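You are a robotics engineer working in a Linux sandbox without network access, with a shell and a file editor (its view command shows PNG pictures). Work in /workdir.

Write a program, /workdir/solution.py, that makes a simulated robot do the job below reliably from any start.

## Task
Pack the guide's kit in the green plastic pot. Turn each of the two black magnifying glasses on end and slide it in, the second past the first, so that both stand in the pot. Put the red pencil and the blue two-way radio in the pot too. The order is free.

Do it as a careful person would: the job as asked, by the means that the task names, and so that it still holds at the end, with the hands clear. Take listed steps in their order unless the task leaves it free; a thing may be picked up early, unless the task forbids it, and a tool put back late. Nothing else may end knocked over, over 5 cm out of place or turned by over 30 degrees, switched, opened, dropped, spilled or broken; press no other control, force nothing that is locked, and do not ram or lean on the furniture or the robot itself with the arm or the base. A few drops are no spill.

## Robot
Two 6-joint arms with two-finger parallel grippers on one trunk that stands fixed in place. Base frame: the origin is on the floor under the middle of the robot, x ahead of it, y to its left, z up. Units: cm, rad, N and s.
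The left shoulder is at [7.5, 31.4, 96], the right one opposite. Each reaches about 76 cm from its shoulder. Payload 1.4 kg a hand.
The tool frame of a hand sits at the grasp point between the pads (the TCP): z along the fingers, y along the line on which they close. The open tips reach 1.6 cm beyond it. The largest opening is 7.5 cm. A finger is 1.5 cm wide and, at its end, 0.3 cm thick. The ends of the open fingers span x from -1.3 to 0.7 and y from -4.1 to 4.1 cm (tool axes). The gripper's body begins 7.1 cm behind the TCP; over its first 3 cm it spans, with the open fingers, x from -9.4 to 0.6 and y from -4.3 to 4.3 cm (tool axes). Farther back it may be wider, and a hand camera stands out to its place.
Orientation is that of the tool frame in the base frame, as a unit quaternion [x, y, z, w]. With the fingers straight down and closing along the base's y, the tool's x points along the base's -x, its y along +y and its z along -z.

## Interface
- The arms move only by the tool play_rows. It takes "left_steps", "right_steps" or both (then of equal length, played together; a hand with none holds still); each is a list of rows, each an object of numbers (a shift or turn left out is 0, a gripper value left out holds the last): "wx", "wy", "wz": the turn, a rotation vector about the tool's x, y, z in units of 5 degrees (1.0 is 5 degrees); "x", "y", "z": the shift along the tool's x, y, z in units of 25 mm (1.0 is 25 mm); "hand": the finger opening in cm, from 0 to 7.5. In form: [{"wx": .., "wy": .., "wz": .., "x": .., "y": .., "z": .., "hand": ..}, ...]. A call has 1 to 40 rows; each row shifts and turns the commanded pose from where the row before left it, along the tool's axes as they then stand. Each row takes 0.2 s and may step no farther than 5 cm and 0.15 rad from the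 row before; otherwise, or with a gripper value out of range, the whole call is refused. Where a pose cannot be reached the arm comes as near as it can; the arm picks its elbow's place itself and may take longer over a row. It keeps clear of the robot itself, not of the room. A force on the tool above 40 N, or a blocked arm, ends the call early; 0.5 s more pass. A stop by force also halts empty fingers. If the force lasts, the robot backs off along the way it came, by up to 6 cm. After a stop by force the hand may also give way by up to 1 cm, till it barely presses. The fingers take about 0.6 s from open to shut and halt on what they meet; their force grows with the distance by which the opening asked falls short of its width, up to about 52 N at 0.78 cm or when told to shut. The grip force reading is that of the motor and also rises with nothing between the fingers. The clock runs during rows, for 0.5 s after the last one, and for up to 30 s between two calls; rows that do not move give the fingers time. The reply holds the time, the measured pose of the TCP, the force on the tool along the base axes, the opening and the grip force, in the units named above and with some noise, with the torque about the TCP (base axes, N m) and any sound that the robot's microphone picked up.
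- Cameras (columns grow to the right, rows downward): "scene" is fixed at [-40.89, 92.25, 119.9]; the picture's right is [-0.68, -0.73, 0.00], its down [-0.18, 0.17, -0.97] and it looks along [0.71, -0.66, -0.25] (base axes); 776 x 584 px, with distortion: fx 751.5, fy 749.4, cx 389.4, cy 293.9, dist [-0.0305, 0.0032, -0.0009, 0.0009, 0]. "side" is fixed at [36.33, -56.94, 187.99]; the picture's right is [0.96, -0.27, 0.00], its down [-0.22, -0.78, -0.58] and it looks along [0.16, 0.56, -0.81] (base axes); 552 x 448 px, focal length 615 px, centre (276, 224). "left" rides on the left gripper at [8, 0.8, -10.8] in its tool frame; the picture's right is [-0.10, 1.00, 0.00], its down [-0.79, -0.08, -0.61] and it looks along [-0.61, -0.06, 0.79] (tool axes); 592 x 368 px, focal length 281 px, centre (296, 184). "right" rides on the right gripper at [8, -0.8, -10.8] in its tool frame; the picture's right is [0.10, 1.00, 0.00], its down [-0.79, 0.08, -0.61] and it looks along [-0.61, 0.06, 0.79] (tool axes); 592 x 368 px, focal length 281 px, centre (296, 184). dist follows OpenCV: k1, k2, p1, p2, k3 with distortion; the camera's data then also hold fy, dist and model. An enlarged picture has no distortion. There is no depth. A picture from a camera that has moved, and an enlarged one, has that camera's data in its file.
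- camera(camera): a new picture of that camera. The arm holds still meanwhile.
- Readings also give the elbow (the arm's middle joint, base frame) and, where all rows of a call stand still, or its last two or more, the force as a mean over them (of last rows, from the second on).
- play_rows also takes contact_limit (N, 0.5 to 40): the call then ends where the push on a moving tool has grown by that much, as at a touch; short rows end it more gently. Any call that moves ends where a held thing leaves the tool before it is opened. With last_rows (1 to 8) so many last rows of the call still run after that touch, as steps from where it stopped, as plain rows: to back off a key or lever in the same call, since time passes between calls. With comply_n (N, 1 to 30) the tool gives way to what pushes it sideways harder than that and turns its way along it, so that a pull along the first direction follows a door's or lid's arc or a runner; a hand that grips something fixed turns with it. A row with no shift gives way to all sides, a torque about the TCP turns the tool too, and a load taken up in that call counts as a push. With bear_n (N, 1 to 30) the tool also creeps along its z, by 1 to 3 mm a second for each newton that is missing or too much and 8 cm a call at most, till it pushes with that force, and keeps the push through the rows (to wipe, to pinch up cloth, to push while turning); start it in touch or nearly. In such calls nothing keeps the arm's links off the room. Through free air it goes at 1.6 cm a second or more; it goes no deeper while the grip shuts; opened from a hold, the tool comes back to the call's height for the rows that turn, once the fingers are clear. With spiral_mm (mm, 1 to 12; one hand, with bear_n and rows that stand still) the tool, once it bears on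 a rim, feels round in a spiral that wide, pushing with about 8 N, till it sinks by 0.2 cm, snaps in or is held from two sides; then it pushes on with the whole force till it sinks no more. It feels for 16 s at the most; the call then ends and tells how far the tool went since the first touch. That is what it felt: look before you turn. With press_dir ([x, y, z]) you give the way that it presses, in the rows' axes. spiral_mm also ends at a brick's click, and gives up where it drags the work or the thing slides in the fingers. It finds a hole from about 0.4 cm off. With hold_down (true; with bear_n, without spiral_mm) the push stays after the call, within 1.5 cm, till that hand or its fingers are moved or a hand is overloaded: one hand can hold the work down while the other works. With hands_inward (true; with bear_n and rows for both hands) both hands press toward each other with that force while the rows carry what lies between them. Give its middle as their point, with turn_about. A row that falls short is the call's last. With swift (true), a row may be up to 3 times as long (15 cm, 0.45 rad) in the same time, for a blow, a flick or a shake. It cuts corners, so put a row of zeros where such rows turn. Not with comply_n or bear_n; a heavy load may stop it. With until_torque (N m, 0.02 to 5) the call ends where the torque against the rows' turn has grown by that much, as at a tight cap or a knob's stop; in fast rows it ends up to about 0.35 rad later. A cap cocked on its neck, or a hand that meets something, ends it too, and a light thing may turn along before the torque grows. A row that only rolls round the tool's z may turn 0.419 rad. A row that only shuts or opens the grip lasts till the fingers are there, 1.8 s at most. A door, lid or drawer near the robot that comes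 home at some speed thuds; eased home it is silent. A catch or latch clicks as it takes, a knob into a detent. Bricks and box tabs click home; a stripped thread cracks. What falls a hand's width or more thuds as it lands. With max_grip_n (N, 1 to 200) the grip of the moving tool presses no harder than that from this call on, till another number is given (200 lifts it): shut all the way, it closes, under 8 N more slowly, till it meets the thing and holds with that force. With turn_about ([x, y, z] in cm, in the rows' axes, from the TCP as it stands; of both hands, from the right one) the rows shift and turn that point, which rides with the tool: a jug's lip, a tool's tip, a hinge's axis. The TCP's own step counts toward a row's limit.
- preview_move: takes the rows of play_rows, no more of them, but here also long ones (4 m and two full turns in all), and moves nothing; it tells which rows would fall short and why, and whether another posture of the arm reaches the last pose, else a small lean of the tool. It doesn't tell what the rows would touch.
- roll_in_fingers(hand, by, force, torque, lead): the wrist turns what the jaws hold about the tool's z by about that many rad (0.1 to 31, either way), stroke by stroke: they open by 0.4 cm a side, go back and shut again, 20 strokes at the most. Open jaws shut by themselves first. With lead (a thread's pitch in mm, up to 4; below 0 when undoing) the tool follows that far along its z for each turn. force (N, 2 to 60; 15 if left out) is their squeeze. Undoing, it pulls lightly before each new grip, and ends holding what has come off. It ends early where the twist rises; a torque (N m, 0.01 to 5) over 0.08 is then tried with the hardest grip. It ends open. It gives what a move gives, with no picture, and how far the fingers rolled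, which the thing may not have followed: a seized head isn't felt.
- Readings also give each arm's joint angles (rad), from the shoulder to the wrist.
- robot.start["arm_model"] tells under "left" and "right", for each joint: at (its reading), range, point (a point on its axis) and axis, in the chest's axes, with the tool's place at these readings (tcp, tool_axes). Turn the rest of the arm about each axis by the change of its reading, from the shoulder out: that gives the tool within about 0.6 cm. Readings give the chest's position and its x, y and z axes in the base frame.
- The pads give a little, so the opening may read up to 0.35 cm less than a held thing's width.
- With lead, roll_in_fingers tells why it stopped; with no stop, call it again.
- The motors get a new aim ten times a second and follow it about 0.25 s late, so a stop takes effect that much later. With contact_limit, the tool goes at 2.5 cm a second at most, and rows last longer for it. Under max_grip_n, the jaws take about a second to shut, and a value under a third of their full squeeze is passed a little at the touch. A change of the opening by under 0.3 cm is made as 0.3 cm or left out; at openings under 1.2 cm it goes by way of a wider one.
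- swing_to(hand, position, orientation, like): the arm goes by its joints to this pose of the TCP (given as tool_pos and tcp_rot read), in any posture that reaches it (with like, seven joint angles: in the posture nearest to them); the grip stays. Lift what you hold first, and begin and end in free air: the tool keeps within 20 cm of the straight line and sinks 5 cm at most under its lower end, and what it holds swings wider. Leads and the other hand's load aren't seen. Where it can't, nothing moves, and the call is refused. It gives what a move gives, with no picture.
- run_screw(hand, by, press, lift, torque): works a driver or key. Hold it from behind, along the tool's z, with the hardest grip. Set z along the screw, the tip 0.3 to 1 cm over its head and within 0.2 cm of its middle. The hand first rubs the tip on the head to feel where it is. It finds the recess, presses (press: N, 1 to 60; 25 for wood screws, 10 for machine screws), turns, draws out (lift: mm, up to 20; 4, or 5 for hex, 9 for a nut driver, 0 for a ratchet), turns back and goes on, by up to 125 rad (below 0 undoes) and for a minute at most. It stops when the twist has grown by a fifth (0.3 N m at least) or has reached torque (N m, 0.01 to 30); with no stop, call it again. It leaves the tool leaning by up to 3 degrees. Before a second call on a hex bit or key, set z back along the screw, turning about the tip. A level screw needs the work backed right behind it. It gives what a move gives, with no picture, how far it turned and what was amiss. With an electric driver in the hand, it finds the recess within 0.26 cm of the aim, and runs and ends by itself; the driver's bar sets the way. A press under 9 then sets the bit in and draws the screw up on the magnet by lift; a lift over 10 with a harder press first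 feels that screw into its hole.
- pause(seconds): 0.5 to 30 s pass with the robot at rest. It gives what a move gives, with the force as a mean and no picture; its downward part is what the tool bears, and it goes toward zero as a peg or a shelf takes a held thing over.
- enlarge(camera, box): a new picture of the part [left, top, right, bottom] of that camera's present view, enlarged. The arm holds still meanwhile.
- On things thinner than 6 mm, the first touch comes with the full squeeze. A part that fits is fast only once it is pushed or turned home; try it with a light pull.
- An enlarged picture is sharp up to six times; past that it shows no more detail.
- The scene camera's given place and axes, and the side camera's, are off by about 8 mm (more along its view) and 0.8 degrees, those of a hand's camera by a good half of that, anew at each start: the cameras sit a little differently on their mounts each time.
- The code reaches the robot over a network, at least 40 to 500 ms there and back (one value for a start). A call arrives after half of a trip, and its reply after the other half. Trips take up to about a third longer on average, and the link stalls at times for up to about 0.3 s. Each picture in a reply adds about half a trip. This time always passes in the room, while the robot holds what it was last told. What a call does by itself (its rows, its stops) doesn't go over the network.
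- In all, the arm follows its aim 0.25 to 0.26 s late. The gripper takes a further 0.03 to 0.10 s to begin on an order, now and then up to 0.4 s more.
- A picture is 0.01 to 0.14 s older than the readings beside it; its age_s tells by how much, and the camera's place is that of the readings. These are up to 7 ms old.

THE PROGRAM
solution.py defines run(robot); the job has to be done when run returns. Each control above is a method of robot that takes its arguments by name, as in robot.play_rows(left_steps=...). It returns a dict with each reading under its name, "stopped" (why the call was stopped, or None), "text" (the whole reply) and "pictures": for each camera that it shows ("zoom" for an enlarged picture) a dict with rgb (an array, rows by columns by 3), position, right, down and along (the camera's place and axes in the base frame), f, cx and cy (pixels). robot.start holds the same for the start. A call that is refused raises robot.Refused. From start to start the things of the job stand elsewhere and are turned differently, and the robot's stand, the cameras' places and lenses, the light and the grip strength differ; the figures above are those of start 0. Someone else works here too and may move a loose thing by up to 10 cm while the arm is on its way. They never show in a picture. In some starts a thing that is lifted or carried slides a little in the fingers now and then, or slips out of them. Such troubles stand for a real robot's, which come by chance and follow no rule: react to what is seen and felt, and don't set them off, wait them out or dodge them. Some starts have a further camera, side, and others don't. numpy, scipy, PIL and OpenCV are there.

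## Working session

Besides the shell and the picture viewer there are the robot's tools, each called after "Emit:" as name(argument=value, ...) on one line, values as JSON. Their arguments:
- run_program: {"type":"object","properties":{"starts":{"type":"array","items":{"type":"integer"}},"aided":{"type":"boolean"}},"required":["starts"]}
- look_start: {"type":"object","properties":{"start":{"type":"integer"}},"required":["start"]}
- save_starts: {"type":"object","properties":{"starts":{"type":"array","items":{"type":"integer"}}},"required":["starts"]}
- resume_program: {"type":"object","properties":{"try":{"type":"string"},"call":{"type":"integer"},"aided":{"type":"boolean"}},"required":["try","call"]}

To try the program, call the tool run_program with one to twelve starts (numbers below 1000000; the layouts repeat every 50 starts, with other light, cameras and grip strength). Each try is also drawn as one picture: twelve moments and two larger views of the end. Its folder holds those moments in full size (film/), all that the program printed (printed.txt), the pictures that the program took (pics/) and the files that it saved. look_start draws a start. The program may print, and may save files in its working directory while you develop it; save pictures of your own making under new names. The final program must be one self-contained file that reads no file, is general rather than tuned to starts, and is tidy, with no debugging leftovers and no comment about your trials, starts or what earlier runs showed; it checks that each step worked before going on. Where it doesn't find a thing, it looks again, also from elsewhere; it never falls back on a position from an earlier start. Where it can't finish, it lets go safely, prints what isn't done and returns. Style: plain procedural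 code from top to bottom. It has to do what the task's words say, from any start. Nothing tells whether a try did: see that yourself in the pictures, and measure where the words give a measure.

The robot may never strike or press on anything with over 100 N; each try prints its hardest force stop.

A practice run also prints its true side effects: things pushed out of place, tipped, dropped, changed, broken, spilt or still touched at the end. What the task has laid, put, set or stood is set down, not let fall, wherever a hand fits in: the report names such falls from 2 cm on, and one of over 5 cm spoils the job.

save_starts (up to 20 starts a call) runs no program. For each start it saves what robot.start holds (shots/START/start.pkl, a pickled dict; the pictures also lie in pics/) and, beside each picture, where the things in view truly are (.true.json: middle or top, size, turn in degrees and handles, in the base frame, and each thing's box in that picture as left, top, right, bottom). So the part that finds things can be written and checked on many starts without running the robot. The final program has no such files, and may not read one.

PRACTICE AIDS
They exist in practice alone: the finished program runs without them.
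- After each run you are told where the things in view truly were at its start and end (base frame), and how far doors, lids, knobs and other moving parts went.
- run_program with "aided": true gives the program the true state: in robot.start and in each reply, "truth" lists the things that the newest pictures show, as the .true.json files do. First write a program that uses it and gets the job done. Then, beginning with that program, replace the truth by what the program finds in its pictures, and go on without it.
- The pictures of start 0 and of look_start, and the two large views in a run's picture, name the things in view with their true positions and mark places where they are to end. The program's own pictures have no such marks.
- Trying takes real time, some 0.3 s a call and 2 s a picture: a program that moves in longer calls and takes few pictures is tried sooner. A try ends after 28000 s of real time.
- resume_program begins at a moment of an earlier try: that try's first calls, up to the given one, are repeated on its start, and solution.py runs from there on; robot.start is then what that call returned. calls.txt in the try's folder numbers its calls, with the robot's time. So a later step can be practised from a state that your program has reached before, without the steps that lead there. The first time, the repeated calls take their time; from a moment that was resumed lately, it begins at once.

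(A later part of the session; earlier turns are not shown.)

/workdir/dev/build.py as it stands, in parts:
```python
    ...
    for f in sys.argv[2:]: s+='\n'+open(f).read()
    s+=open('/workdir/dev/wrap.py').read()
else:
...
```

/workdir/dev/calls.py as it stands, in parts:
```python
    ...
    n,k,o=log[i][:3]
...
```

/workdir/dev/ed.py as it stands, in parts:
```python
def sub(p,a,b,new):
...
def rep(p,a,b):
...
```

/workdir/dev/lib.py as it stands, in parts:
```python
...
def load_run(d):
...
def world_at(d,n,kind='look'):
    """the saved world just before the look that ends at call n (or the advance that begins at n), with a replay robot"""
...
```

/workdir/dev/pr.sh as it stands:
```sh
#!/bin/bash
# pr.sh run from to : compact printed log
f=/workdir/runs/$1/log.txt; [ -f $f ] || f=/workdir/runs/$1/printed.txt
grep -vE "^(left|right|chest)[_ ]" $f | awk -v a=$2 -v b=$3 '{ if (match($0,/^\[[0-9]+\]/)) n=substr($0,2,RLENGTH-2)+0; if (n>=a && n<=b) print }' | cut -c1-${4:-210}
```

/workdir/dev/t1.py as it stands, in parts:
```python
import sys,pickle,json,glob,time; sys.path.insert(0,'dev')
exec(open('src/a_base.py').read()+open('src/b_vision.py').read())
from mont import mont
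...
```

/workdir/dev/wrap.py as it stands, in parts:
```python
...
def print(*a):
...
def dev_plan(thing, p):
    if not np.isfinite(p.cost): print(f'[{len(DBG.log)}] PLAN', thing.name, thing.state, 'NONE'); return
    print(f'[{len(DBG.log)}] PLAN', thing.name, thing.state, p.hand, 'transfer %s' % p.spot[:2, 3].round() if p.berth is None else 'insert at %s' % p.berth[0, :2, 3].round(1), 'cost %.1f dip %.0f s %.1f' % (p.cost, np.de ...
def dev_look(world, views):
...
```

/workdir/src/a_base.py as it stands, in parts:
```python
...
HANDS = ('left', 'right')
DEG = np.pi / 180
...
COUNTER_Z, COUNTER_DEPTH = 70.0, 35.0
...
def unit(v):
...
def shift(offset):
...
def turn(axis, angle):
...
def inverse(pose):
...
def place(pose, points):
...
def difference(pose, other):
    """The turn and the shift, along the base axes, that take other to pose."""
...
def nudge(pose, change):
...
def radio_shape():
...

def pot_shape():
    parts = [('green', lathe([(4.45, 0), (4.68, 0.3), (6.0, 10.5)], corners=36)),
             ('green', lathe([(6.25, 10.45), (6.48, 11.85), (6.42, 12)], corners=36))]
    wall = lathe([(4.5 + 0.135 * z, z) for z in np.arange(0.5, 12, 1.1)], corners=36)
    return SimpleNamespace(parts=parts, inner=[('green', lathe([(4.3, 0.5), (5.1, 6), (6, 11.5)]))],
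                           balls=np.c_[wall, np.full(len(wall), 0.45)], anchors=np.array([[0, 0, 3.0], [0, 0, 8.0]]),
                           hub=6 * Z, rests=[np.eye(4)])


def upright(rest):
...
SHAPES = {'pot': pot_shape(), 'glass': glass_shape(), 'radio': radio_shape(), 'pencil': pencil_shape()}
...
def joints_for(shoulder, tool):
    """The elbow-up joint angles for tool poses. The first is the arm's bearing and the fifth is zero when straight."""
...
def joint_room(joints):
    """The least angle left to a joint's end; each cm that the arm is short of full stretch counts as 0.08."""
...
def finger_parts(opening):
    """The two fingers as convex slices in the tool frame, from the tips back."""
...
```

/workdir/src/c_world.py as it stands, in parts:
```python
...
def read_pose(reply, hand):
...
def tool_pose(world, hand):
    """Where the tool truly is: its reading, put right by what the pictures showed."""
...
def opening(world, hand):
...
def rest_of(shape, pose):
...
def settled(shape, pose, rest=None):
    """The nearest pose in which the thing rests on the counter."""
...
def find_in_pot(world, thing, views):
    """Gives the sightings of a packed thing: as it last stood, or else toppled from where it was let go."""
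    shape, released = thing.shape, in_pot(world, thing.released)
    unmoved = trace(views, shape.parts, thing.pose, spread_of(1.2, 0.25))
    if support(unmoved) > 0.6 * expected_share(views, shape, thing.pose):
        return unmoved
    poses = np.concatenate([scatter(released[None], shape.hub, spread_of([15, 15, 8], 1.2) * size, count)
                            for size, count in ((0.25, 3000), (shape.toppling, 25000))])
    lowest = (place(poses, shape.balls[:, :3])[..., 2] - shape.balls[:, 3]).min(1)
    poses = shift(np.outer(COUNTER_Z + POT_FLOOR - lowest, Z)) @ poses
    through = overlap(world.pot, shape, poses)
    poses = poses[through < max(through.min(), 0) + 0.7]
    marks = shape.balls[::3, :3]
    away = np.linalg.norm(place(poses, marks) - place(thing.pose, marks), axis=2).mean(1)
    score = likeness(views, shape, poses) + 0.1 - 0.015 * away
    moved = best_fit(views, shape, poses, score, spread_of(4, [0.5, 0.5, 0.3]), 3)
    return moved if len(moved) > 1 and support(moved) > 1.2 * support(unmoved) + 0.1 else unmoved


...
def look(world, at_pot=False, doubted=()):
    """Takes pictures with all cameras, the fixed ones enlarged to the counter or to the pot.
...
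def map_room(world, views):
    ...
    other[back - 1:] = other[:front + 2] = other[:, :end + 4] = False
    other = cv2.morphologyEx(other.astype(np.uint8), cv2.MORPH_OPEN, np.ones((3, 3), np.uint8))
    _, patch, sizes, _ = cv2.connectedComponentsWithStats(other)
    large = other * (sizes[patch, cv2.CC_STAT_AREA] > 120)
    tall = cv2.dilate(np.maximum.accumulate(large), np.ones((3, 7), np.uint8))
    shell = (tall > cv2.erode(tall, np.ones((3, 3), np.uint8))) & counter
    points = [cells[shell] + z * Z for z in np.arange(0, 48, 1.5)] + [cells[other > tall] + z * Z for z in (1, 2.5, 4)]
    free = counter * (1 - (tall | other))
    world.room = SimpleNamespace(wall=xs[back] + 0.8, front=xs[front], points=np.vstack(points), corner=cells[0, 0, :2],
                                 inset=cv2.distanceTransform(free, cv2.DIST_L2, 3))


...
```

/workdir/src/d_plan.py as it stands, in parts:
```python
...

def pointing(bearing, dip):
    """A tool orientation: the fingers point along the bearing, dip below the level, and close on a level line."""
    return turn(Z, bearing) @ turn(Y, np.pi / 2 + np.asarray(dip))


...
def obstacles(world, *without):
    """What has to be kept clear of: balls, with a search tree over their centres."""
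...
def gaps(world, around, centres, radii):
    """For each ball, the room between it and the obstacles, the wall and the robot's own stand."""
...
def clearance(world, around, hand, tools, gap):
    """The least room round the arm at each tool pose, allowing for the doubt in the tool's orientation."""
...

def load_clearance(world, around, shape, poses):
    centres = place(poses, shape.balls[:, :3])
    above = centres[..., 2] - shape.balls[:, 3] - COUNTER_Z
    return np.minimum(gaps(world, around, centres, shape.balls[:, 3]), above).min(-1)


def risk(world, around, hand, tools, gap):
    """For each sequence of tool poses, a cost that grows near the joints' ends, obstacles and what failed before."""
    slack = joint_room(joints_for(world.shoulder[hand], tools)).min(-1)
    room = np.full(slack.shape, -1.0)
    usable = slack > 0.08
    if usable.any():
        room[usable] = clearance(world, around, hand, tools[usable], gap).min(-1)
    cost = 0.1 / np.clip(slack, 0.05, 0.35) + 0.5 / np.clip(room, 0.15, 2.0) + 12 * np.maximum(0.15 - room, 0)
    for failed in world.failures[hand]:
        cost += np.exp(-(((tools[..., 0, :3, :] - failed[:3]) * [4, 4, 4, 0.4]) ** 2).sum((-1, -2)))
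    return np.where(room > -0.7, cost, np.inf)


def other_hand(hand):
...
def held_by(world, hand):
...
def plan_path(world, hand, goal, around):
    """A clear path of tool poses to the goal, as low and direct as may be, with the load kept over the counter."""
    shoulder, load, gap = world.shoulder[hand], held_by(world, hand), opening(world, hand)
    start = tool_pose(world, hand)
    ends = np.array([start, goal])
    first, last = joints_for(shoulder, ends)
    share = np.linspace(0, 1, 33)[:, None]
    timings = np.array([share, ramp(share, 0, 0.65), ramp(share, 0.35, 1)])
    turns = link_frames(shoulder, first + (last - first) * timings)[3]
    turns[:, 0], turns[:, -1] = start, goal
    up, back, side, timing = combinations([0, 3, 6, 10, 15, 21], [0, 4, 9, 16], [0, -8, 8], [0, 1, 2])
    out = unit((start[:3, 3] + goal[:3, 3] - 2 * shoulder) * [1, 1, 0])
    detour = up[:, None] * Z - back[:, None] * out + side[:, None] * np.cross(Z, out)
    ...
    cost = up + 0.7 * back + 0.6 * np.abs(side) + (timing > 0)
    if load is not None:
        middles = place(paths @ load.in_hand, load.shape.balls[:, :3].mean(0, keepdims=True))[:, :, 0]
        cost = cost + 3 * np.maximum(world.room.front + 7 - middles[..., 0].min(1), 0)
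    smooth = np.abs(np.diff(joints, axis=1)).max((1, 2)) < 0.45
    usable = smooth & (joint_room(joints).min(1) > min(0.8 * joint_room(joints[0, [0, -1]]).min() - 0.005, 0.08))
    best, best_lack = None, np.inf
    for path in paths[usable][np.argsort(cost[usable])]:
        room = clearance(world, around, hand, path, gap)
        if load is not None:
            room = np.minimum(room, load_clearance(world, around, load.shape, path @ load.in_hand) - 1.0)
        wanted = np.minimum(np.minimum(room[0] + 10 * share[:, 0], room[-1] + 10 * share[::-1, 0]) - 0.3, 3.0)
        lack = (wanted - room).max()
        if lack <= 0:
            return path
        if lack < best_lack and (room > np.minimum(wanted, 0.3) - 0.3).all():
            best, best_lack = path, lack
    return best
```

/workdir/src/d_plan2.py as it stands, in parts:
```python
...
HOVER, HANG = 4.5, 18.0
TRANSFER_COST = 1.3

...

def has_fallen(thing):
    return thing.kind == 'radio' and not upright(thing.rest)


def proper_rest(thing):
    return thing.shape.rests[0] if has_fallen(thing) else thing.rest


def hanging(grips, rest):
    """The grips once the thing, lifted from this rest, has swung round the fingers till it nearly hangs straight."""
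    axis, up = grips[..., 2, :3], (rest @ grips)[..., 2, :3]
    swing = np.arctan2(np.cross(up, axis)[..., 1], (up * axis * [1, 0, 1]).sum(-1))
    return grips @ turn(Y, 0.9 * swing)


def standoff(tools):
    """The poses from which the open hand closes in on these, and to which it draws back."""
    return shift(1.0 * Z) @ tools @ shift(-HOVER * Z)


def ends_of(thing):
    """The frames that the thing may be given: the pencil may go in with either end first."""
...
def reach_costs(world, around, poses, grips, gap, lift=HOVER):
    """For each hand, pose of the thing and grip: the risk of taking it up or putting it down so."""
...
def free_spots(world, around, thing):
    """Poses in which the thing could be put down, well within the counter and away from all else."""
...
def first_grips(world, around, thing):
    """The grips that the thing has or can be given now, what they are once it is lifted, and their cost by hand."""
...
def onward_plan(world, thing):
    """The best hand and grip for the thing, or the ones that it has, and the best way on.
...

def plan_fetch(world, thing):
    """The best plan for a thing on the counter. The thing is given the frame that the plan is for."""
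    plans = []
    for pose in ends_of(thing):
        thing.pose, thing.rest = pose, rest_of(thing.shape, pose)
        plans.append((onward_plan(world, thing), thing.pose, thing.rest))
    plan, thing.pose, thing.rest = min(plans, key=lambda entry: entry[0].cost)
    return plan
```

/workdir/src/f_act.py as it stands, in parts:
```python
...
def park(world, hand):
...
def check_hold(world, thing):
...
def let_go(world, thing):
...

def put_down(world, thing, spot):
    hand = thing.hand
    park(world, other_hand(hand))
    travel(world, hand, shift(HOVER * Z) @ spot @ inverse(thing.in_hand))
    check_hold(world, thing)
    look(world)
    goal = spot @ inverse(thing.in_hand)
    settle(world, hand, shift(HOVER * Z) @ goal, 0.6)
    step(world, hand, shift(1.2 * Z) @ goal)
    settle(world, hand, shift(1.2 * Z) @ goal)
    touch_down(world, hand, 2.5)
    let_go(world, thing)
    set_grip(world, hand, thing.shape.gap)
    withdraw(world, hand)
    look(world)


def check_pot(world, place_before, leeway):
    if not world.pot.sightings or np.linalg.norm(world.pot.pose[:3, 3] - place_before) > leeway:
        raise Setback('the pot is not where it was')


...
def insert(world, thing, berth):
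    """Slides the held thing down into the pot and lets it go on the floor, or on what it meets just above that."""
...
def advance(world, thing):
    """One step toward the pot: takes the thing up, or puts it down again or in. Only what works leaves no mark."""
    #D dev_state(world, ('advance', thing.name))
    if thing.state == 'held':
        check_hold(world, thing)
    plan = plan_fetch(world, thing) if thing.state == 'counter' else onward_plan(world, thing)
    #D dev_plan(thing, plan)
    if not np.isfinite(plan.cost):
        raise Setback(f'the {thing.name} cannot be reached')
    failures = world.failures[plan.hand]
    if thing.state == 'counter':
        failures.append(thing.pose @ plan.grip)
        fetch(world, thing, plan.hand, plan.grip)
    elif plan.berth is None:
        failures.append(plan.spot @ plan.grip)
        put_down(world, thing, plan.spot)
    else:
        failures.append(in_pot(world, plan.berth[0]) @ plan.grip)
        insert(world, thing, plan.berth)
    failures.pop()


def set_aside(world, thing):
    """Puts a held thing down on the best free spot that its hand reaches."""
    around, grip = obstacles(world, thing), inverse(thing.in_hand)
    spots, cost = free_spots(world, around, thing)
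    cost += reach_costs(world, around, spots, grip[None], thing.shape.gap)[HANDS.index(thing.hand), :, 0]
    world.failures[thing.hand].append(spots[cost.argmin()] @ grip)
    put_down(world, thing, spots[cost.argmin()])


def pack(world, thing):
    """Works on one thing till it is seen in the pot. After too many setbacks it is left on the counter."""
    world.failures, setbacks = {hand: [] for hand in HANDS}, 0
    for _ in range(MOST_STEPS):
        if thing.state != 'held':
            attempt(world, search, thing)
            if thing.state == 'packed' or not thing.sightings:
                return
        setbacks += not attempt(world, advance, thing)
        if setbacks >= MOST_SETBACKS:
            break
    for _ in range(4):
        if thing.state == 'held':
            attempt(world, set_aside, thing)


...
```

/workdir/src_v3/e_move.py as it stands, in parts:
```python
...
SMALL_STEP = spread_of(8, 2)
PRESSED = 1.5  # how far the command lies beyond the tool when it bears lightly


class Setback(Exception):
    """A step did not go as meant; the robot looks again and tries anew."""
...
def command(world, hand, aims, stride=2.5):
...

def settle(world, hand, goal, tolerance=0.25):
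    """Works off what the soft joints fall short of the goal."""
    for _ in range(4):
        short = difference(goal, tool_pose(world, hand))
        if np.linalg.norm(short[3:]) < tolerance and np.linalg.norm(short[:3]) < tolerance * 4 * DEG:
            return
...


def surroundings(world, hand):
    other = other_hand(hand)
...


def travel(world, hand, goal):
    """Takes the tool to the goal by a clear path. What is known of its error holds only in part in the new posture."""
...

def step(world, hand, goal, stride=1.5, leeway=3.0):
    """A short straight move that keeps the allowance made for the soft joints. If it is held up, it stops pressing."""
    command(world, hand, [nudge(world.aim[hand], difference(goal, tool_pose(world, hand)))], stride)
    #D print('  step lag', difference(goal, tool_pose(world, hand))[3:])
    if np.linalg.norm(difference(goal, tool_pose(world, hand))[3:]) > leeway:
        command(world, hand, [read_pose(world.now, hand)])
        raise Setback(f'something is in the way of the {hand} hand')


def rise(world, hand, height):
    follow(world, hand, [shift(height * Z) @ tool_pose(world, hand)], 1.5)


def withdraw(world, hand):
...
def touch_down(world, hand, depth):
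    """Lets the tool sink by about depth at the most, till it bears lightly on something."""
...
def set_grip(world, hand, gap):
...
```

View /workdir/runs/018_start43/film.png

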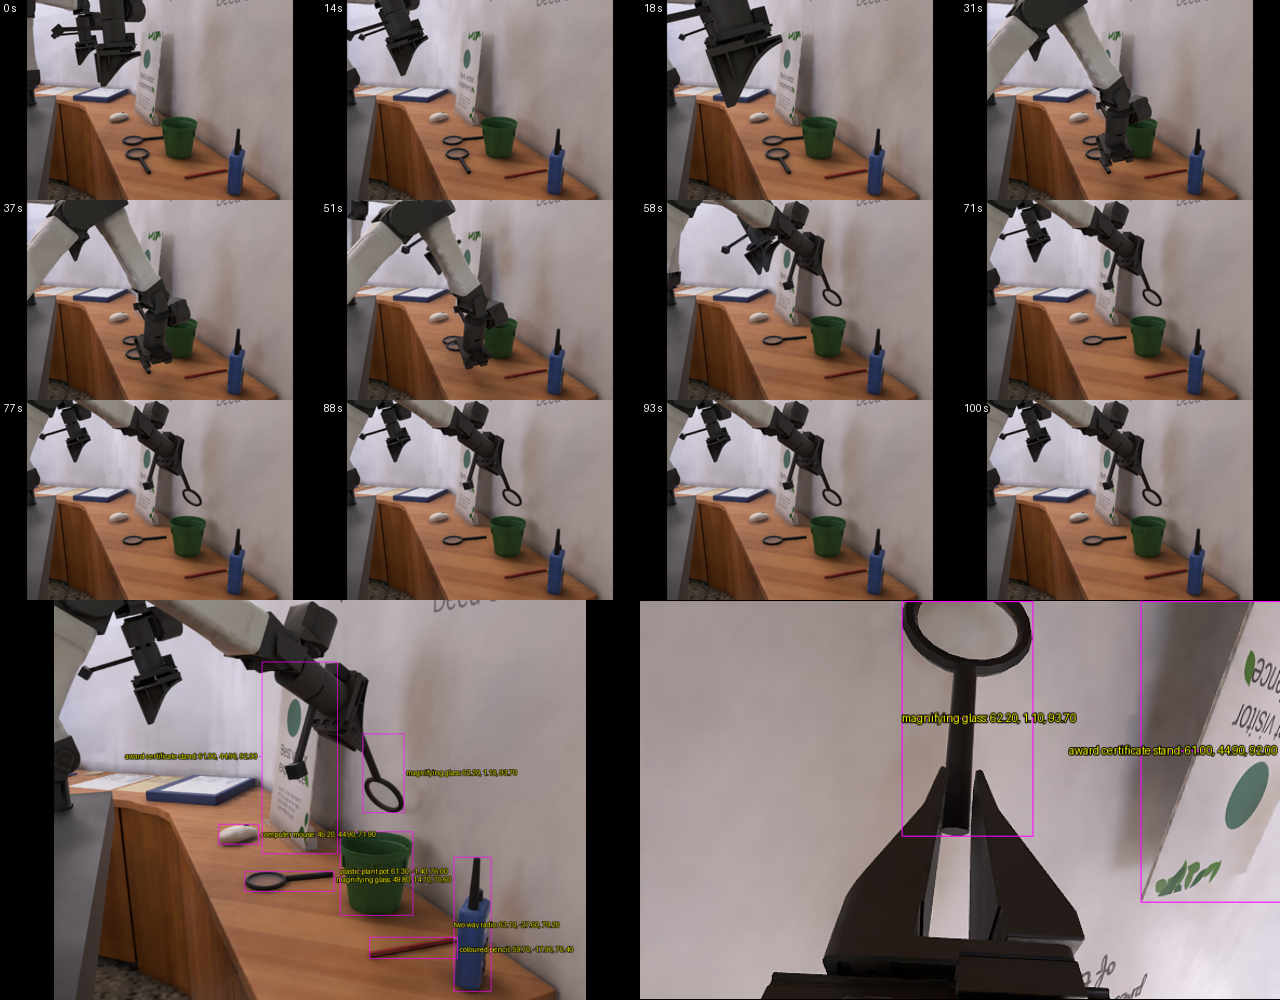

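View /workdir/runs/018_start45/film.png

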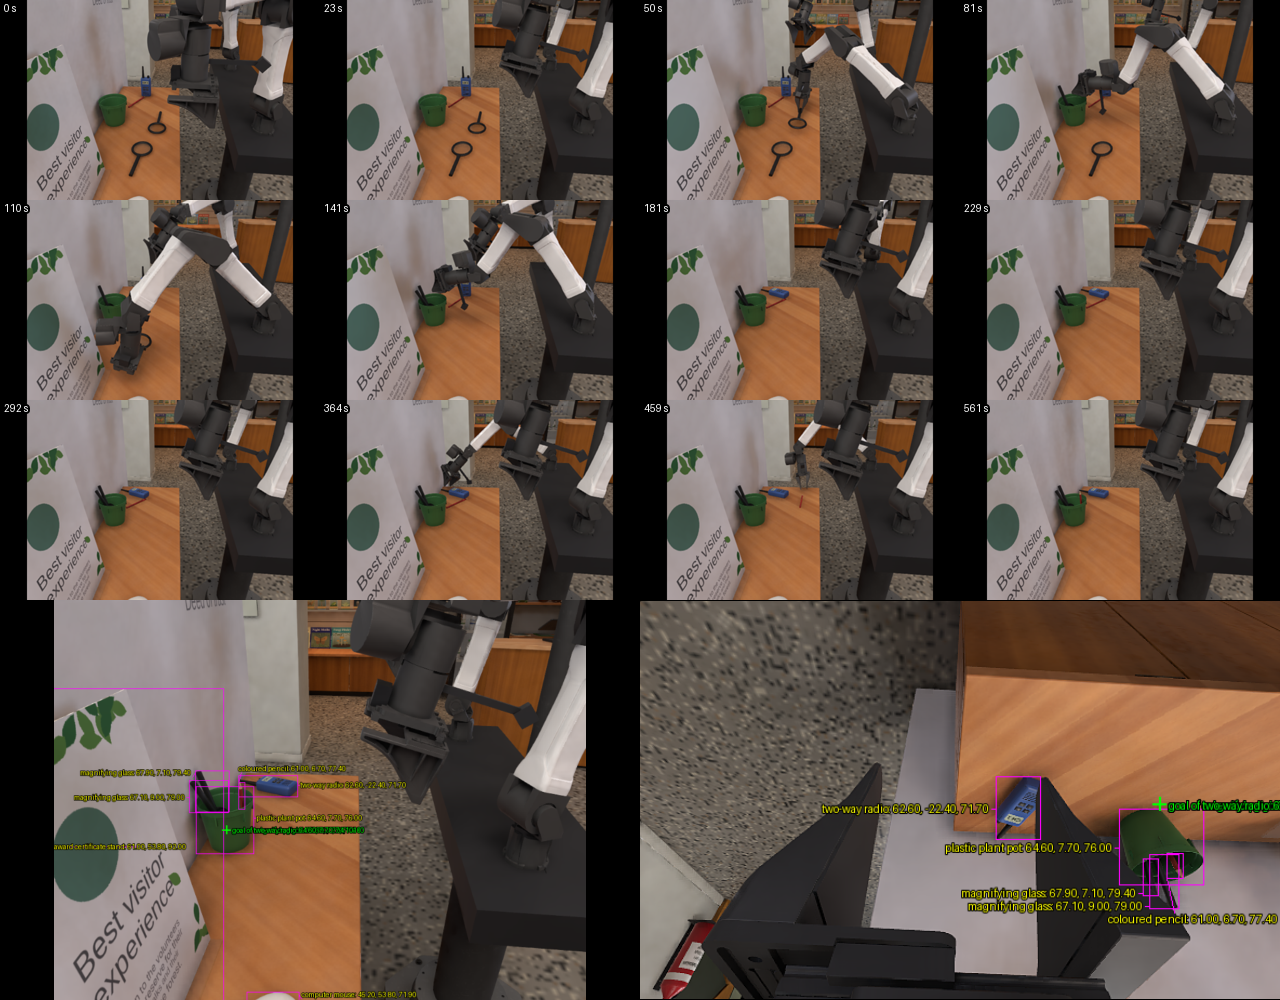

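```bash
cd /workdir && rm -rf src_v4 && cp -r src src_v4 && cat > /tmp/e1.py <<'EOF'
import sys; sys.path.insert(0,'dev')
from ed import *
# wall margin
rep('src/c_world.py',"wall=xs[back] + 0.8, front","wall=xs[back] + 0.2, front")
# radio by its body
rep('src/a_base.py','''def pot_shape():''','''def radio_by_body(rest):
    """The radio as a thing that is held by its body, as it lies on a broad or a narrow side."""
    shape = radio_shape()
    shape.holds, shape.width, shape.gap = np.outer([6.0, 3.5], Z), 5.7 if abs(rest[2, 1]) > 0.7 else 3.3, 7.5
    return shape


def pot_shape():''')
# sag
sub('src/d_plan.py','def load_clearance(','def risk(','''def swing_to_hang(tools, grips):
    """The angles by which a thing, held with these grips, would swing round the fingers till it hangs straight."""
    axis, up = grips[..., 2, :3], tools[..., 2, :3]
    return np.arctan2(np.cross(up, axis)[..., 1], (up * axis * [1, 0, 1]).sum(-1))


def path_clearance(world, around, hand, path):
    """The room at each pose: in a first row round arm and load, in a second round a load that has sagged."""
    load, room = held_by(world, hand), clearance(world, around, hand, path, opening(world, hand))
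    if load is None:
        return room[None]
    sag = np.clip(swing_to_hang(path, inverse(load.in_hand)), -MOST_SAG, MOST_SAG)
    centres = place(np.array([path, path @ turn(Y, -sag)]) @ load.in_hand, load.shape.balls[:, :3])
    firm, sagged = gaps(world, around, centres, load.shape.balls[:, 3]).min(-1)
    above = (centres[0, ..., 2] - load.shape.balls[:, 3]).min(-1) - COUNTER_Z
    return np.array([np.minimum(room, np.minimum(firm, above) - 1), sagged + 1])


''')
rep('src/d_plan.py','''def pointing(bearing, dip):''','''MOST_SAG = 40 * DEG


def pointing(bearing, dip):''')
rep('src/d_plan.py','''    shoulder, load, gap = world.shoulder[hand], held_by(world, hand), opening(world, hand)
    start = tool_pose(world, hand)
''','''    shoulder, load, start = world.shoulder[hand], held_by(world, hand), tool_pose(world, hand)
''')
sub('src/d_plan.py','''        room = clearance(world, around, hand, path, gap)
        if load''','''            best, best_lack = path, lack''','''        room = path_clearance(world, around, hand, path)
        wanted = np.minimum(np.minimum(room[:, :1] + 10 * share.T, room[:, -1:] + 10 * share[::-1].T) - 0.3, 3.0)
        lack = (np.maximum(wanted - room, 0).max(1) * [1, 0.3][:len(room)]).sum()
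        if lack == 0:
            return path
        if lack < best_lack and (room > np.minimum(wanted, 0.3) - 0.3)[0].all():
''')
sub('src/d_plan2.py','def has_fallen(','def standoff(','''def has_fallen(thing):
    """Whether it is the radio, lying, and to be taken by its antenna."""
    return thing.shape is SHAPES['radio'] and not upright(thing.rest)


def proper_rest(thing):
    return thing.shape.rests[0] if has_fallen(thing) else thing.rest


def hanging(grips, rest):
    """The grips once the thing, lifted from this rest, has swung round the fingers till it nearly hangs straight."""
    return grips @ turn(Y, 0.9 * swing_to_hang(rest @ grips, grips))


''')
s=open('src/d_plan2.py').read()
i=s.index('def plan_fetch(')
s=s[:i]+'''def plan_fetch(world, thing):
    """The best plan for a thing on the counter. The thing is given the frame and the shape that the plan is for.

    A fallen radio whose antenna is hard to get at is first taken by its body, to be laid down elsewhere.
    """
    thing.shape, plans = SHAPES[thing.kind], []
    for pose in ends_of(thing):
        thing.pose, thing.rest = pose, rest_of(thing.shape, pose)
        plans.append((onward_plan(world, thing), thing.pose, thing.rest))
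    plan, thing.pose, thing.rest = min(plans, key=lambda entry: entry[0].cost)
    if has_fallen(thing) and plan.cost > AWKWARD_COST:
        thing.shape = radio_by_body(thing.rest)
        grips, _, cost = first_grips(world, obstacles(world, thing), thing)
        h, g = np.unravel_index(cost.argmin(), cost.shape)
        plan = SimpleNamespace(cost=cost[h, g], hand=HANDS[h], grip=grips[g], berth=None, spot=None)
    return plan
'''
s=s.replace("TRANSFER_COST = 1.3","TRANSFER_COST, AWKWARD_COST = 1.3, 8.0")
open('src/d_plan2.py','w').write(s)

# force guard
rep('src/e_move.py','''PRESSED = 1.5  # how far the command lies beyond the tool when it bears lightly
''','''PRESSED = 1.5  # how far the command lies beyond the tool when it bears lightly
MOST_FRICTION = 20  # N; a greater force reading means that the tool presses on something
''')
sub('src/e_move.py','def settle(','def surroundings(','''def check_free(world, hand, held_up=False):
    """Stops pressing if the tool has met something."""
    if held_up or np.linalg.norm(world.now[hand + '_ft_force']) > MOST_FRICTION:
        command(world, hand, [read_pose(world.now, hand)])
        raise Setback(f'something is in the way of the {hand} hand')


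def settle(world, hand, goal, tolerance=0.25):
    """Works off what the soft joints fall short of the goal."""
    for _ in range(4):
        short = difference(goal, tool_pose(world, hand))
        if np.linalg.norm(short[3:]) < tolerance and np.linalg.norm(short[:3]) < tolerance * 4 * DEG:
            return
        command(world, hand, [nudge(world.aim[hand], 0.8 * np.clip(short, -SMALL_STEP, SMALL_STEP))])
        check_free(world, hand)


''')
sub('src/e_move.py','def step(','def rise(','''def step(world, hand, goal, stride=1.5, leeway=3.0):
    """A short straight move that keeps the allowance made for the soft joints. It may fall short by the leeway."""
    change = difference(goal, tool_pose(world, hand))
    command(world, hand, [nudge(world.aim[hand], change)], stride)
    #D print('  step lag', difference(goal, tool_pose(world, hand))[3:], 'F', np.array(world.now[hand + '_ft_force']))
    check_free(world, hand, difference(goal, tool_pose(world, hand))[3:] @ unit(change[3:]) > leeway)


''')
sub('src/f_act.py','def put_down(','def check_pot(','''def laying(thing, spot, give):
    """The tool poses that keep the thing's far end on its spot while it swings round the fingers by the angle give."""
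    last = spot @ inverse(thing.in_hand) @ turn(Y, give)
    poses = last @ turn(Y, -give * np.linspace(0, 1, int(abs(give) / 0.3) + 1 + (give != 0))) @ thing.in_hand
    return shift(spot[:3, 3] - poses[:, :3, 3]) @ last


def put_down(world, thing, spot, give=0.0):
    """Sets the held thing down on the counter. With give, its far end comes down first and it swings flat."""
    hand = thing.hand
    park(world, other_hand(hand))
    travel(world, hand, shift(HOVER * Z) @ laying(thing, spot, give)[0])
    check_hold(world, thing)
    look(world)
    tools = laying(thing, spot, give)
    settle(world, hand, shift(HOVER * Z) @ tools[0], 0.6)
    for tool in tools:
        step(world, hand, shift(1.2 * Z) @ tool)
    thing.in_hand = turn(Y, -give) @ thing.in_hand
    settle(world, hand, shift(1.2 * Z) @ tools[-1])
    touch_down(world, hand, 2.5)
    let_go(world, thing)
    set_grip(world, hand, thing.shape.gap)
    withdraw(world, hand)
    look(world)


def set_aside(world, thing):
    """Puts a held thing down on the best free spot that its hand reaches, however it sits in the fingers."""
    around, grip = obstacles(world, thing), inverse(thing.in_hand)
    gives = -swing_to_hang(proper_rest(thing) @ grip, grip) * np.linspace(0, 0.7, 6)
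    spots, cost = free_spots(world, around, thing)
    reach = reach_costs(world, around, spots, grip @ turn(Y, gives), thing.shape.gap, 2 * HOVER)
    cost = cost[:, None] + np.abs(gives) + reach[HANDS.index(thing.hand)]
    spot, give = np.unravel_index(cost.argmin(), cost.shape)
    #D print('  aside at', spots[spot, :2, 3], 'give', gives[give] / DEG, 'cost', cost.min())
    world.failures[thing.hand].append(spots[spot] @ grip @ turn(Y, gives[give]))
    put_down(world, thing, spots[spot], gives[give])


''')
s=open('src/f_act.py').read()
i=s.rindex('def set_aside('); j=s.index('def pack(')
s=s[:i]+s[j:]
s=s.replace('''    if not np.isfinite(plan.cost):
        raise Setback(f'the {thing.name} cannot be reached')
    failures''','''    if np.isinf(plan.cost) and thing.state == 'held':
        return set_aside(world, thing)
    if np.isinf(plan.cost):
        raise Setback(f'the {thing.name} cannot be reached')
    failures''')
open('src/f_act.py','w').write(s)
rep('dev/wrap.py',"'transfer %s' % p.spot[:2, 3].round() if p.berth is None","'transfer %s' % (p.spot[:2, 3].round() if p.spot is not None else 'by body') if p.berth is None")
EOF
python3 /tmp/e1.py && cat > dev/t23.py <<'EOF'
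from lib import *
w,tag=world_at('runs/018_start43',37,'advance'); w.room.wall-=0.6
t=[x for x in w.things if x.state=='held'][0]
t0=time.time(); p=onward_plan(w,t); print(p.cost,time.time()-t0)
def put_down(world,thing,spot,give=0):
    tools=laying(thing,spot,give); print('spot',spot[:3,3],spot[:3,2],'give',give/DEG); print(tools[:,:3,3],tools[0,:3,2])
    print('first pose',(tools[0]@thing.in_hand)[:3,2:].T)
    print('room',joint_room(joints_for(world.shoulder[thing.hand],np.r_[shift(HOVER*Z)@tools[:1],tools])))
    print('path',plan_path(world,thing.hand,shift(HOVER*Z)@tools[0],surroundings(world,thing.hand)) is not None)
set_aside(w,t)
w,tag=world_at('runs/018_start45',153,'advance'); w.room.wall-=0.6
for x in w.things: x.released=getattr(x,'released',None)
t=w.things[4]; p=plan_fetch(w,t); print(p.cost,p.hand,p.spot,t.shape.width,(settled(t.shape,t.pose,t.rest)@p.grip)[:3])
t.state,t.hand,t.in_hand='held',p.hand,inverse(p.grip)
print(onward_plan(w,t).cost)
set_aside(w,t)
EOF
cd dev && sed -i "s#'runs/#'/workdir/runs/#g" t23.py && python3 t23.py
```

```text
inf 1.1431183815002441Traceback (most recent call last):
  File "/workdir/dev/t23.py", line 10, in <module>
    set_aside(w,t)
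    ~~~~~~~~~^^^^^
  File "<string>", line 1549, in set_aside
  File "<string>", line 1523, in put_down
  File "<string>", line 1310, in travel
  File "<string>", line 1274, in follow
  File "<string>", line 1266, in command
  File "<string>", line 1251, in play
  File "/workdir/dev/lib.py", line 48, in f
    if s.log[s.i][0]!=n: raise Done(f'diverged at {s.i}: {n} vs {s.log[s.i][0]}')
                         ^^^^^^^^^^^^^^^^^^^^^^^^^^^^^^^^^^^^^^^^^^^^^^^^^^^^^^^^
lib.Done: diverged at 37: play_rows vs enlarge
```

```bash
cd /workdir/dev && sed -i 's/^set_aside(w,t)$/import lib; lib.put_down=put_down; set_aside(w,t)/' t23.py && python3 t23.py
```

```text
inf 1.231431245803833
spot [49.    4.83 70.58] [-0. -1.  0.] give -37.77463650441857
[[ 48.12  -7.84  82.56]
 [ 48.38 -10.15  79.52]
 [ 48.65 -11.74  76.05]
 [ 48.93 -12.54  72.31]] [ 0.06  0.38 -0.92]
first pose [[-0.05 -0.79  0.61]
 [49.    4.83 70.58]]
room [0.21 0.21 0.26 0.3  0.33]
path True
0.5898438789422733 right None 5.7 [[ -0.84   0.4    0.37  59.38]
 [  0.37   0.92  -0.16 -21.57]
 [ -0.41   0.    -0.91  71.83]]
inf
spot [ 47.24 -26.14  71.65] [1. 0. 0.] give -0.0
[[ 53.16 -26.14  71.83]] [ 0.41  0.   -0.91]
first pose [[  1.    -0.     0.  ]
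 [ 47.24 -26.14  71.65]]
room [0.96 0.98]
path True
```

```bash
cd /workdir && for r in runs/01[4678]_*; do awk -v r=$r '/\/h:/ {match($0,/[a-z]+\/h:[a-z0-9]*(\([^)]*\))?/); s=substr($0,RSTART,RLENGTH); n=$1; getline nx; if (nx ~ /line up/) print r,n,s}' $r/log.txt; done > /tmp/lu.txt; wc -l /tmp/lu.txt; awk '{split($3,a,":"); split(a[2],b,"("); print substr($3,1,3), length(b[1])/3}' /tmp/lu.txt | sort | uniq -c; grep -E "h:([a-z0-9]{3})?\(" /tmp/lu.txt | head -20; cat dev/slips.py
```

```text
336 /tmp/lu.txt
      1 gla 1
     44 gla 2
     67 gla 3
     27 gla 4
      2 pen 2
     66 pen 3
     20 pen 4
      1 rad 1
     11 rad 2
     58 rad 3
     39 rad 4
runs/014_start6 [320] rad/h:ri8(-0.3 0.2 -0.2)
runs/017_start32 [39] gla/h:sc9(-0.0 0.1 0.2)
exec(open('/workdir/dev/lib.py').read())
for d in sorted(glob.glob('runs/*/calls.pkl')):
    log=pickle.load(open(d,'rb'))
    for i,(n,k,o) in enumerate(log):
        if not isinstance(o,str) and o.get('stopped'):
            h='left' if 'left hand' in o['stopped'] else 'right'
            print(d[5:-10],i,'t%.0f'%o['clock'],o['stopped'][:70],np.array(o[h+'_tool_pos']),len(k.get('left_steps',k.get('right_steps',[]))))
```

```bash
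cd /workdir && cat dev/t15.py; dev/pr.sh 018_start36 140 200 | grep -vE "look" | head -40; echo; dev/pr.sh 018_start46 140 200 | grep -vE "look" | head -40
```

```text
exec(open('/workdir/dev/lib.py').read())
for d,n in (('runs/015_start13',47),('runs/015_start13',83),('runs/015_start18',51),('runs/015_start19',54),('runs/015_start20',55)):
    w,_=world_at(d,n,'advance'); t=w.things[4]; t0=time.time(); p=plan_fetch(w,t)
    tool=settled(t.shape,t.pose,t.rest)@p.grip
    print(d,n,p.hand,'%.1f'%p.cost,p.spot is None or p.spot[:2,3],'fingers',tool[:3,2],'hang axis',(tool@inverse(hanging(p.grip,t.rest)))[:3,2],'%.1fs'%(time.time()-t0))
for k in ('glass','pencil','radio'): print(k,[len(grips_for(SHAPES[k],r)[0]) for r in SHAPES[k].rests])
  aside 0.3 pot 0.1
  step lag [-0.  -0.1 -0.4]
  step lag [-0.2 -0.  -0.2]
[151] PLAN pencil counter right insert at [-4.1  2.4] cost 2.4 dip -0 s 11.5
  hover off [-0.2  1.7  3.1] [ 0.4 -0.2 -1.2]
  hover off [-0.1 -0.2  0.4] [ 0.1 -0.2 -0.1]
  step lag [-0.1 -0.  -0.3]
  grasp off [ 0.6 -0.1 -0.1] [-0.1  0.2  0.6]
  width 0.0 40.4
Setback: the pencil is not in the fingers
[178] PLAN pencil counter right insert at [-3.6 -3. ] cost 1.5 dip 12 s 11.8
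  hover off [1.5 2.1 0.7] [ 1.3  0.1 -0.4]
  hover off [ 0.2 -0.1 -0.2] [ 0.5 -0.5 -0. ]
  step lag [-0.4  0.  -0.2]
  grasp off [-0.3  0.6  0.1] [-0.4 -0.2  0.5]
  width 0.82 52.9
[200] PLAN pencil held right insert at [-3.6 -3. ] cost 0.9 dip 12 s 11.8

[142] PLAN radio counter left insert at [-1.4 -1.6] cost 1.1 dip 30 s 15.3
  hover off [-0.3 -0.6  2. ] [ 0.6 -0.4 -1. ]
  hover off [-0.3  0.8 -0.8] [-0.1 -0.2 -0. ]
  step lag [ 0.1  0.3 -0.3]
  grasp off [0.1 0.  0.1] [ 0.1  0.1 -0.1]
  width 1.02 56.0
[162] PLAN radio held left insert at [-1.4 -1.6] cost 0.5 dip 30 s 15.3
  line up [-2.2 -4.1  0. ] [ 1.1 -0.9 -0.7]
  line up [ 0.1 -0.4  0. ] [ 0.1 -0.   0. ]
  step lag [ 0.2 -0.1 -1.5]
  aside 0.3 pot 0.1
  step lag [ 0.1  0.  -0.2]
  aside 0.3 pot 0.2
  step lag [ 0.1  0.2 -0.2]
  step lag [-0.   0.1 -0.1]
[193] PLAN pencil counter left insert at [-4.1  2.4] cost 1.6 dip 24 s 12.0
  hover off [ 1.3  0.6 -0.5] [-0.5  0.3 -1.5]
```

```bash
cd /workdir && dev/pr.sh 018_start36 151 178 250; python3 dev/calls.py runs/018_start36 163 173 f | cut -c1-220; dev/pr.sh 018_start46 193 235 250 | grep -v look;  python3 dev/calls.py runs/018_start46 204 216 f | cut -c1-220
```

```text
[151] look pot/c:sc8le8ri8([58.2,1.9],155.0)(-0.3 0.9 0.0) gla/p:sc9le9(-0.1 -0.0 0.0) gla/p:sc9(0.3 -0.5 -0.2) pen/c:sc9le9 rad/p:sc8le6ri7(0.1 -0.1 0.3) err [ 2 -2  4] [-1  3  2]
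[151] PLAN pencil counter right insert at [-4.1  2.4] cost 2.4 dip -0 s 11.5
[157] look pot/c:sc8le8ri9([58.2,1.9],155.0) gla/p:sc9(-0.2 0.1 0.1) gla/p:sc8le9(-0.3 -1.4 0.4) pen/c:sc9le9ri9 rad/p:sc8le7(0.1 -0.1 0.4) err [2 2 3] [ 2  1 -3]
  hover off [-0.2  1.7  3.1] [ 0.4 -0.2 -1.2]
[162] look pot/c:sc8le8ri9([58.2,1.9],155.0) gla/p:sc9(-0.2 0.1 0.1) gla/p:sc8le9(-0.4 -1.2 0.5) pen/c:sc9le9ri9 rad/p:sc8le7(-0.1 0.0 0.4) err [2 1 3] [ 2  1 -3]
  hover off [-0.1 -0.2  0.4] [ 0.1 -0.2 -0.1]
  step lag [-0.1 -0.  -0.3]
  grasp off [ 0.6 -0.1 -0.1] [-0.1  0.2  0.6]
  width 0.0 40.4
Setback: the pencil is not in the fingers
[178] look pot/c:sc8le8ri8([58.2,1.9],155.0) gla/p:sc9ri8(-0.1 -0.1 0.1) gla/p:sc8le9ri5(-0.1 -1.6 0.3) pen/c:sc9ri9 rad/p:sc7le5ri5(0.0 -0.1 0.4) err [3 2 3] [ 4  4 -2]
[178] PLAN pencil counter right insert at [-3.6 -3. ] cost 1.5 dip 12 s 11.8
163 r 3 {} t249.9 [ 53.43 -17.99  73.82] F [-7.2 -0.9  2.8] w 3.16 [0.18 1.21 0.89 0.96 1.52 0.53] 
164 r 1 {} t250.9 [ 53.48 -17.98  73.72] F [-1.4 -0.3  1.3] w 3.16 [0.18 1.22 0.89 0.96 1.52 0.53] 
165 r 1 {} t251.9 [ 52.85 -18.05  73.14] F [-11.3  -2.8   2.2] w 3.16 [0.19 1.22 0.92 0.95 1.52 0.53] 
166 r 1 {} t252.9 [ 53.34 -18.02  73.53] F [-8.4 -2.1  1.4] w 3.16 [0.18 1.22 0.89 0.97 1.52 0.53] 
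167 r 9 {'bear_n': 3} t255.6 [ 53.49 -17.94  71.87] F [-2.2 -0.9  3.7] w 3.16 [0.18 1.25 0.89 0.93 1.52 0.53] 
168 r 1 {} t256.7 [ 53.35 -18.21  71.81] F [ 0.8 -0.7  3.8] w 1.56 [0.18 1.25 0.89 0.93 1.53 0.53] 
169 r 4 {'bear_n': 3} t258.4 [ 53.35 -18.22  71.77] F [-4.6 -1.9  4.8] w 1.56 [0.18 1.26 0.89 0.93 1.53 0.53] 
170 r 1 {'max_grip_n': 200} t259.6 [ 53.18 -18.55  71.73] F [-3.1 -1.8  4.4] w 0.0 [0.18 1.26 0.89 0.94 1.54 0.53] 
171 r 1 {} t261.0 [ 53.81 -17.53  71.88] F [-4.6 -0.3  5. ] w 3.2 [0.19 1.26 0.87 0.92 1.51 0.53] 
172 r 5 {} t262.8 [ 52.85 -17.76  76.22] F [ 0.  -1.4 -1.7] w 3.2 [0.19 1.17 0.89 1.03 1.51 0.53] 
173 r 28 {} t269.3 [ 26.34 -37.59 103.47] F [ 0.4  1.2 -2.5] w 3.2 [-0.34 -0.27  1.82  1.32  1.5  -0.37] 
[193] PLAN pencil counter left insert at [-4.1  2.4] cost 1.6 dip 24 s 12.0
  hover off [ 1.3  0.6 -0.5] [-0.5  0.3 -1.5]
  hover off [-0.1 -0.3 -0.1] [-0.   0.1  0.1]
  step lag [ 0.5 -0.2  0.2]
  grasp off [ 1.   0.7 -0.2] [-0.6  0.3 -0.3]
  width 0.0 42.0
Setback: the pencil is not in the fingers
[221] PLAN pencil counter left insert at [-4.1  2.4] cost 1.4 dip 24 s 12.0
  hover off [1.3 0.8 0.2] [ 0.6 -0.1  0.1]
  step lag [ 0.2  0.  -0.1]
  grasp off [-0.5 -1.4  0. ] [ 0.3 -0.  -0.4]
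  width 0.82 55.7
[235] PLAN pencil held left insert at [-4.1  2.4] cost 0.8 dip 24 s 12.0
207 l 3 {} t253.0 [43.57 -2.7  72.64] F [-5.   2.9  2.2] w 3.22 [0.5  1.12 1.29 0.68 1.16 1.78] 
208 l 1 {} t253.8 [44.09 -2.97 72.71] F [-4.8  2.5  1.5] w 3.22 [0.5  1.12 1.28 0.67 1.16 1.78] 
209 l 9 {'bear_n': 3} t256.2 [44.11 -3.01 71.85] F [-7.1  4.8  6.7] w 3.2 [0.5  1.15 1.26 0.67 1.16 1.78] 
210 l 1 {} t257.2 [44.6  -3.24 71.89] F [-3.1  1.8  3.8] w 1.6 [0.5  1.15 1.26 0.64 1.16 1.78] 
211 l 4 {'bear_n': 3} t258.6 [44.6  -3.25 71.87] F [-4.4  3.   6.8] w 1.6 [0.5  1.15 1.26 0.64 1.15 1.78] 
212 l 1 {'max_grip_n': 200} t259.6 [44.21 -3.08 71.84] F [-3.3  3.   5.7] w 0.0 [0.5  1.15 1.26 0.66 1.15 1.78] 
213 l 1 {} t261.0 [44.09 -3.03 71.96] F [0.  0.2 0.2] w 3.2 [0.5  1.15 1.26 0.67 1.14 1.78] 
214 l 5 {} t262.6 [44.26 -1.08 76.19] F [ 6.  -2.7 -2.9] w 3.2 [0.46 1.03 1.31 0.75 1.14 1.74] 
215 l 28 {} t268.8 [ 25.68  38.41 102.74] F [1.7 0.4 1.3] w 3.2 [-0.4  -0.26  1.85  1.32  1.47 -0.38] 
216 l 1 {} t270.2 [ 25.67  38.46 102.78] F [ 2.1 -0.5  2.2] w 7.5 [-0.41 -0.27  1.85  1.32  1.47 -0.39] 
```

```bash
cd /workdir && cat > dev/t24.py <<'EOF'
from lib import *
for d,a,b,c in (('018_start36',162,169,178),('018_start46',206,211,221),('018_start36',189,197,189),('018_start46',227,232,227)):
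    d='/workdir/runs/'+d
    log,get=load_run(d); looks=pickle.load(open(d+'/looks.pkl','rb'))
    def pen(n):
        L=[l for l in looks if l[0]<=n+1][-1]; return L[0],[p for k,s,p in L[2] if k=='pencil'][0]
    n,p=pen(a); n2,p2=pen(c)
    print(d,n,'pencil',place(p,np.array([[0,0,0],[0,0,12.55]])).ravel(),'after',place(p2,np.array([[0,0,0],[0,0,12.55]])).ravel())
    w,_=world_at(d,c+1 if c==a else a+1,'look')
    states,_=pickle.load(open(d+'/states.pkl','rb'))
    for i in range(b-3,b+3):
        nme,k,o=log[i]
        if nme!='play_rows': continue
        h='left' if 'left_steps' in k else 'right'
        tool=read_pose(o,h)@w.error[h]
        tips=place(tool,np.vstack(finger_parts(o[h+'_grip_width'])[:2]))
        low=place(tool,np.array([[0.7,0,1.55],[-0.4,0,1.55]]))
        print(i,list(k)[1:],'w',o[h+'_grip_width'],'tip corners in pencil frame',place(inverse(p),low).ravel(),'z',low[:,2],'yaxis z %.2f'%tool[2,1])
EOF
cd dev && python3 t24.py
```

```text
/workdir/runs/018_start36 162 pencil [ 41.47 -13.02  70.4   52.99 -18.    70.41] after [ 33.27 -11.92  70.38  44.85 -16.77  70.39]
166 [] w 3.16 tip corners in pencil frame [-0.14  0.83 11.   -0.14  0.83 12.1 ] z [71.25 71.25] yaxis z 0.10
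167 ['bear_n', 'press_dir'] w 3.16 tip corners in pencil frame [ 0.   -0.84 11.12  0.   -0.83 12.22] z [69.57 69.58] yaxis z 0.11
168 [] w 1.56 tip corners in pencil frame [-0.33 -0.9  11.09 -0.33 -0.89 12.19] z [69.52 69.53] yaxis z 0.10
169 ['bear_n', 'press_dir'] w 1.56 tip corners in pencil frame [-0.34 -0.94 11.1  -0.34 -0.93 12.2 ] z [69.48 69.49] yaxis z 0.10
170 ['max_grip_n'] w 0.0 tip corners in pencil frame [-0.74 -0.97 11.07 -0.74 -0.96 12.17] z [69.44 69.45] yaxis z 0.08
171 [] w 3.2 tip corners in pencil frame [ 0.52 -0.84 11.26  0.53 -0.83 12.36] z [69.57 69.59] yaxis z 0.12
/workdir/runs/018_start46 207 pencil [ 40.52 -14.58  70.38  44.26  -2.6   70.4 ] after [39.35  3.24 70.4  35.88 -8.82 70.35]
208 [] w 3.22 tip corners in pencil frame [-0.07  1.17 10.69 -0.07  0.72 11.69] z [71.57 71.12] yaxis z -0.01
209 ['bear_n', 'press_dir'] w 3.2 tip corners in pencil frame [-0.09  0.31 10.65 -0.09 -0.14 11.65] z [70.71 70.26] yaxis z -0.00
210 [] w 1.6 tip corners in pencil frame [-0.66  0.36 10.57 -0.67 -0.09 11.57] z [70.76 70.31] yaxis z -0.03
211 ['bear_n', 'press_dir'] w 1.6 tip corners in pencil frame [-0.66  0.35 10.55 -0.67 -0.11 11.55] z [70.75 70.29] yaxis z -0.02
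212 ['max_grip_n'] w 0.0 tip corners in pencil frame [-0.21  0.32 10.6  -0.22 -0.14 11.59] z [70.72 70.26] yaxis z -0.00
213 [] w 3.2 tip corners in pencil frame [-0.07  0.45 10.61 -0.07 -0.02 11.6 ] z [70.85 70.38] yaxis z 0.00
/workdir/runs/018_start36 188 pencil [ 33.93 -12.    70.39  45.47 -16.93  70.37] after [ 33.93 -12.    70.39  45.47 -16.93  70.37]
194 [] w 3.2 tip corners in pencil frame [-0.4   0.74 10.8  -0.41  0.5  11.87] z [71.11 70.87] yaxis z -0.01
195 ['bear_n', 'press_dir'] w 3.2 tip corners in pencil frame [-0.03 -0.57 11.28 -0.04 -0.79 12.36] z [69.8  69.58] yaxis z 0.01
196 [] w 1.6 tip corners in pencil frame [ 0.08 -0.62 11.39  0.07 -0.84 12.47] z [69.75 69.53] yaxis z 0.01
197 ['bear_n', 'press_dir'] w 1.6 tip corners in pencil frame [ 0.1  -0.67 11.4   0.09 -0.89 12.48] z [69.71 69.48] yaxis z 0.01
198 ['max_grip_n'] w 0.82 tip corners in pencil frame [ 0.26 -0.67 11.46  0.25 -0.89 12.54] z [69.71 69.48] yaxis z 0.02
199 [] w 0.82 tip corners in pencil frame [-0.13  2.37 11.   -0.14  2.13 12.07] z [72.74 72.5 ] yaxis z 0.01
/workdir/runs/018_start46 227 pencil [35.84 -8.96 70.41 39.27  3.12 70.46] after [35.84 -8.96 70.41 39.27  3.12 70.46]
229 [] w 3.16 tip corners in pencil frame [-0.27  1.39 11.1  -0.28  0.96 12.11] z [71.85 71.42] yaxis z 0.01
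230 ['bear_n', 'press_dir'] w 3.16 tip corners in pencil frame [-0.15  0.62 11.09 -0.14  0.19 12.1 ] z [71.08 70.65] yaxis z 0.02
231 [] w 1.6 tip corners in pencil frame [ 0.19  0.59 11.09  0.2   0.15 12.11] z [71.04 70.61] yaxis z 0.03
232 ['bear_n', 'press_dir'] w 1.6 tip corners in pencil frame [ 0.19  0.59 11.07  0.2   0.16 12.08] z [71.04 70.61] yaxis z 0.03
233 ['max_grip_n'] w 0.82 tip corners in pencil frame [-0.37  0.6  10.98 -0.37  0.16 11.99] z [71.05 70.62] yaxis z 0.01
234 [] w 0.82 tip corners in pencil frame [-0.47  3.79 11.16 -0.46  3.36 12.18] z [74.25 73.82] yaxis z 0.02
```

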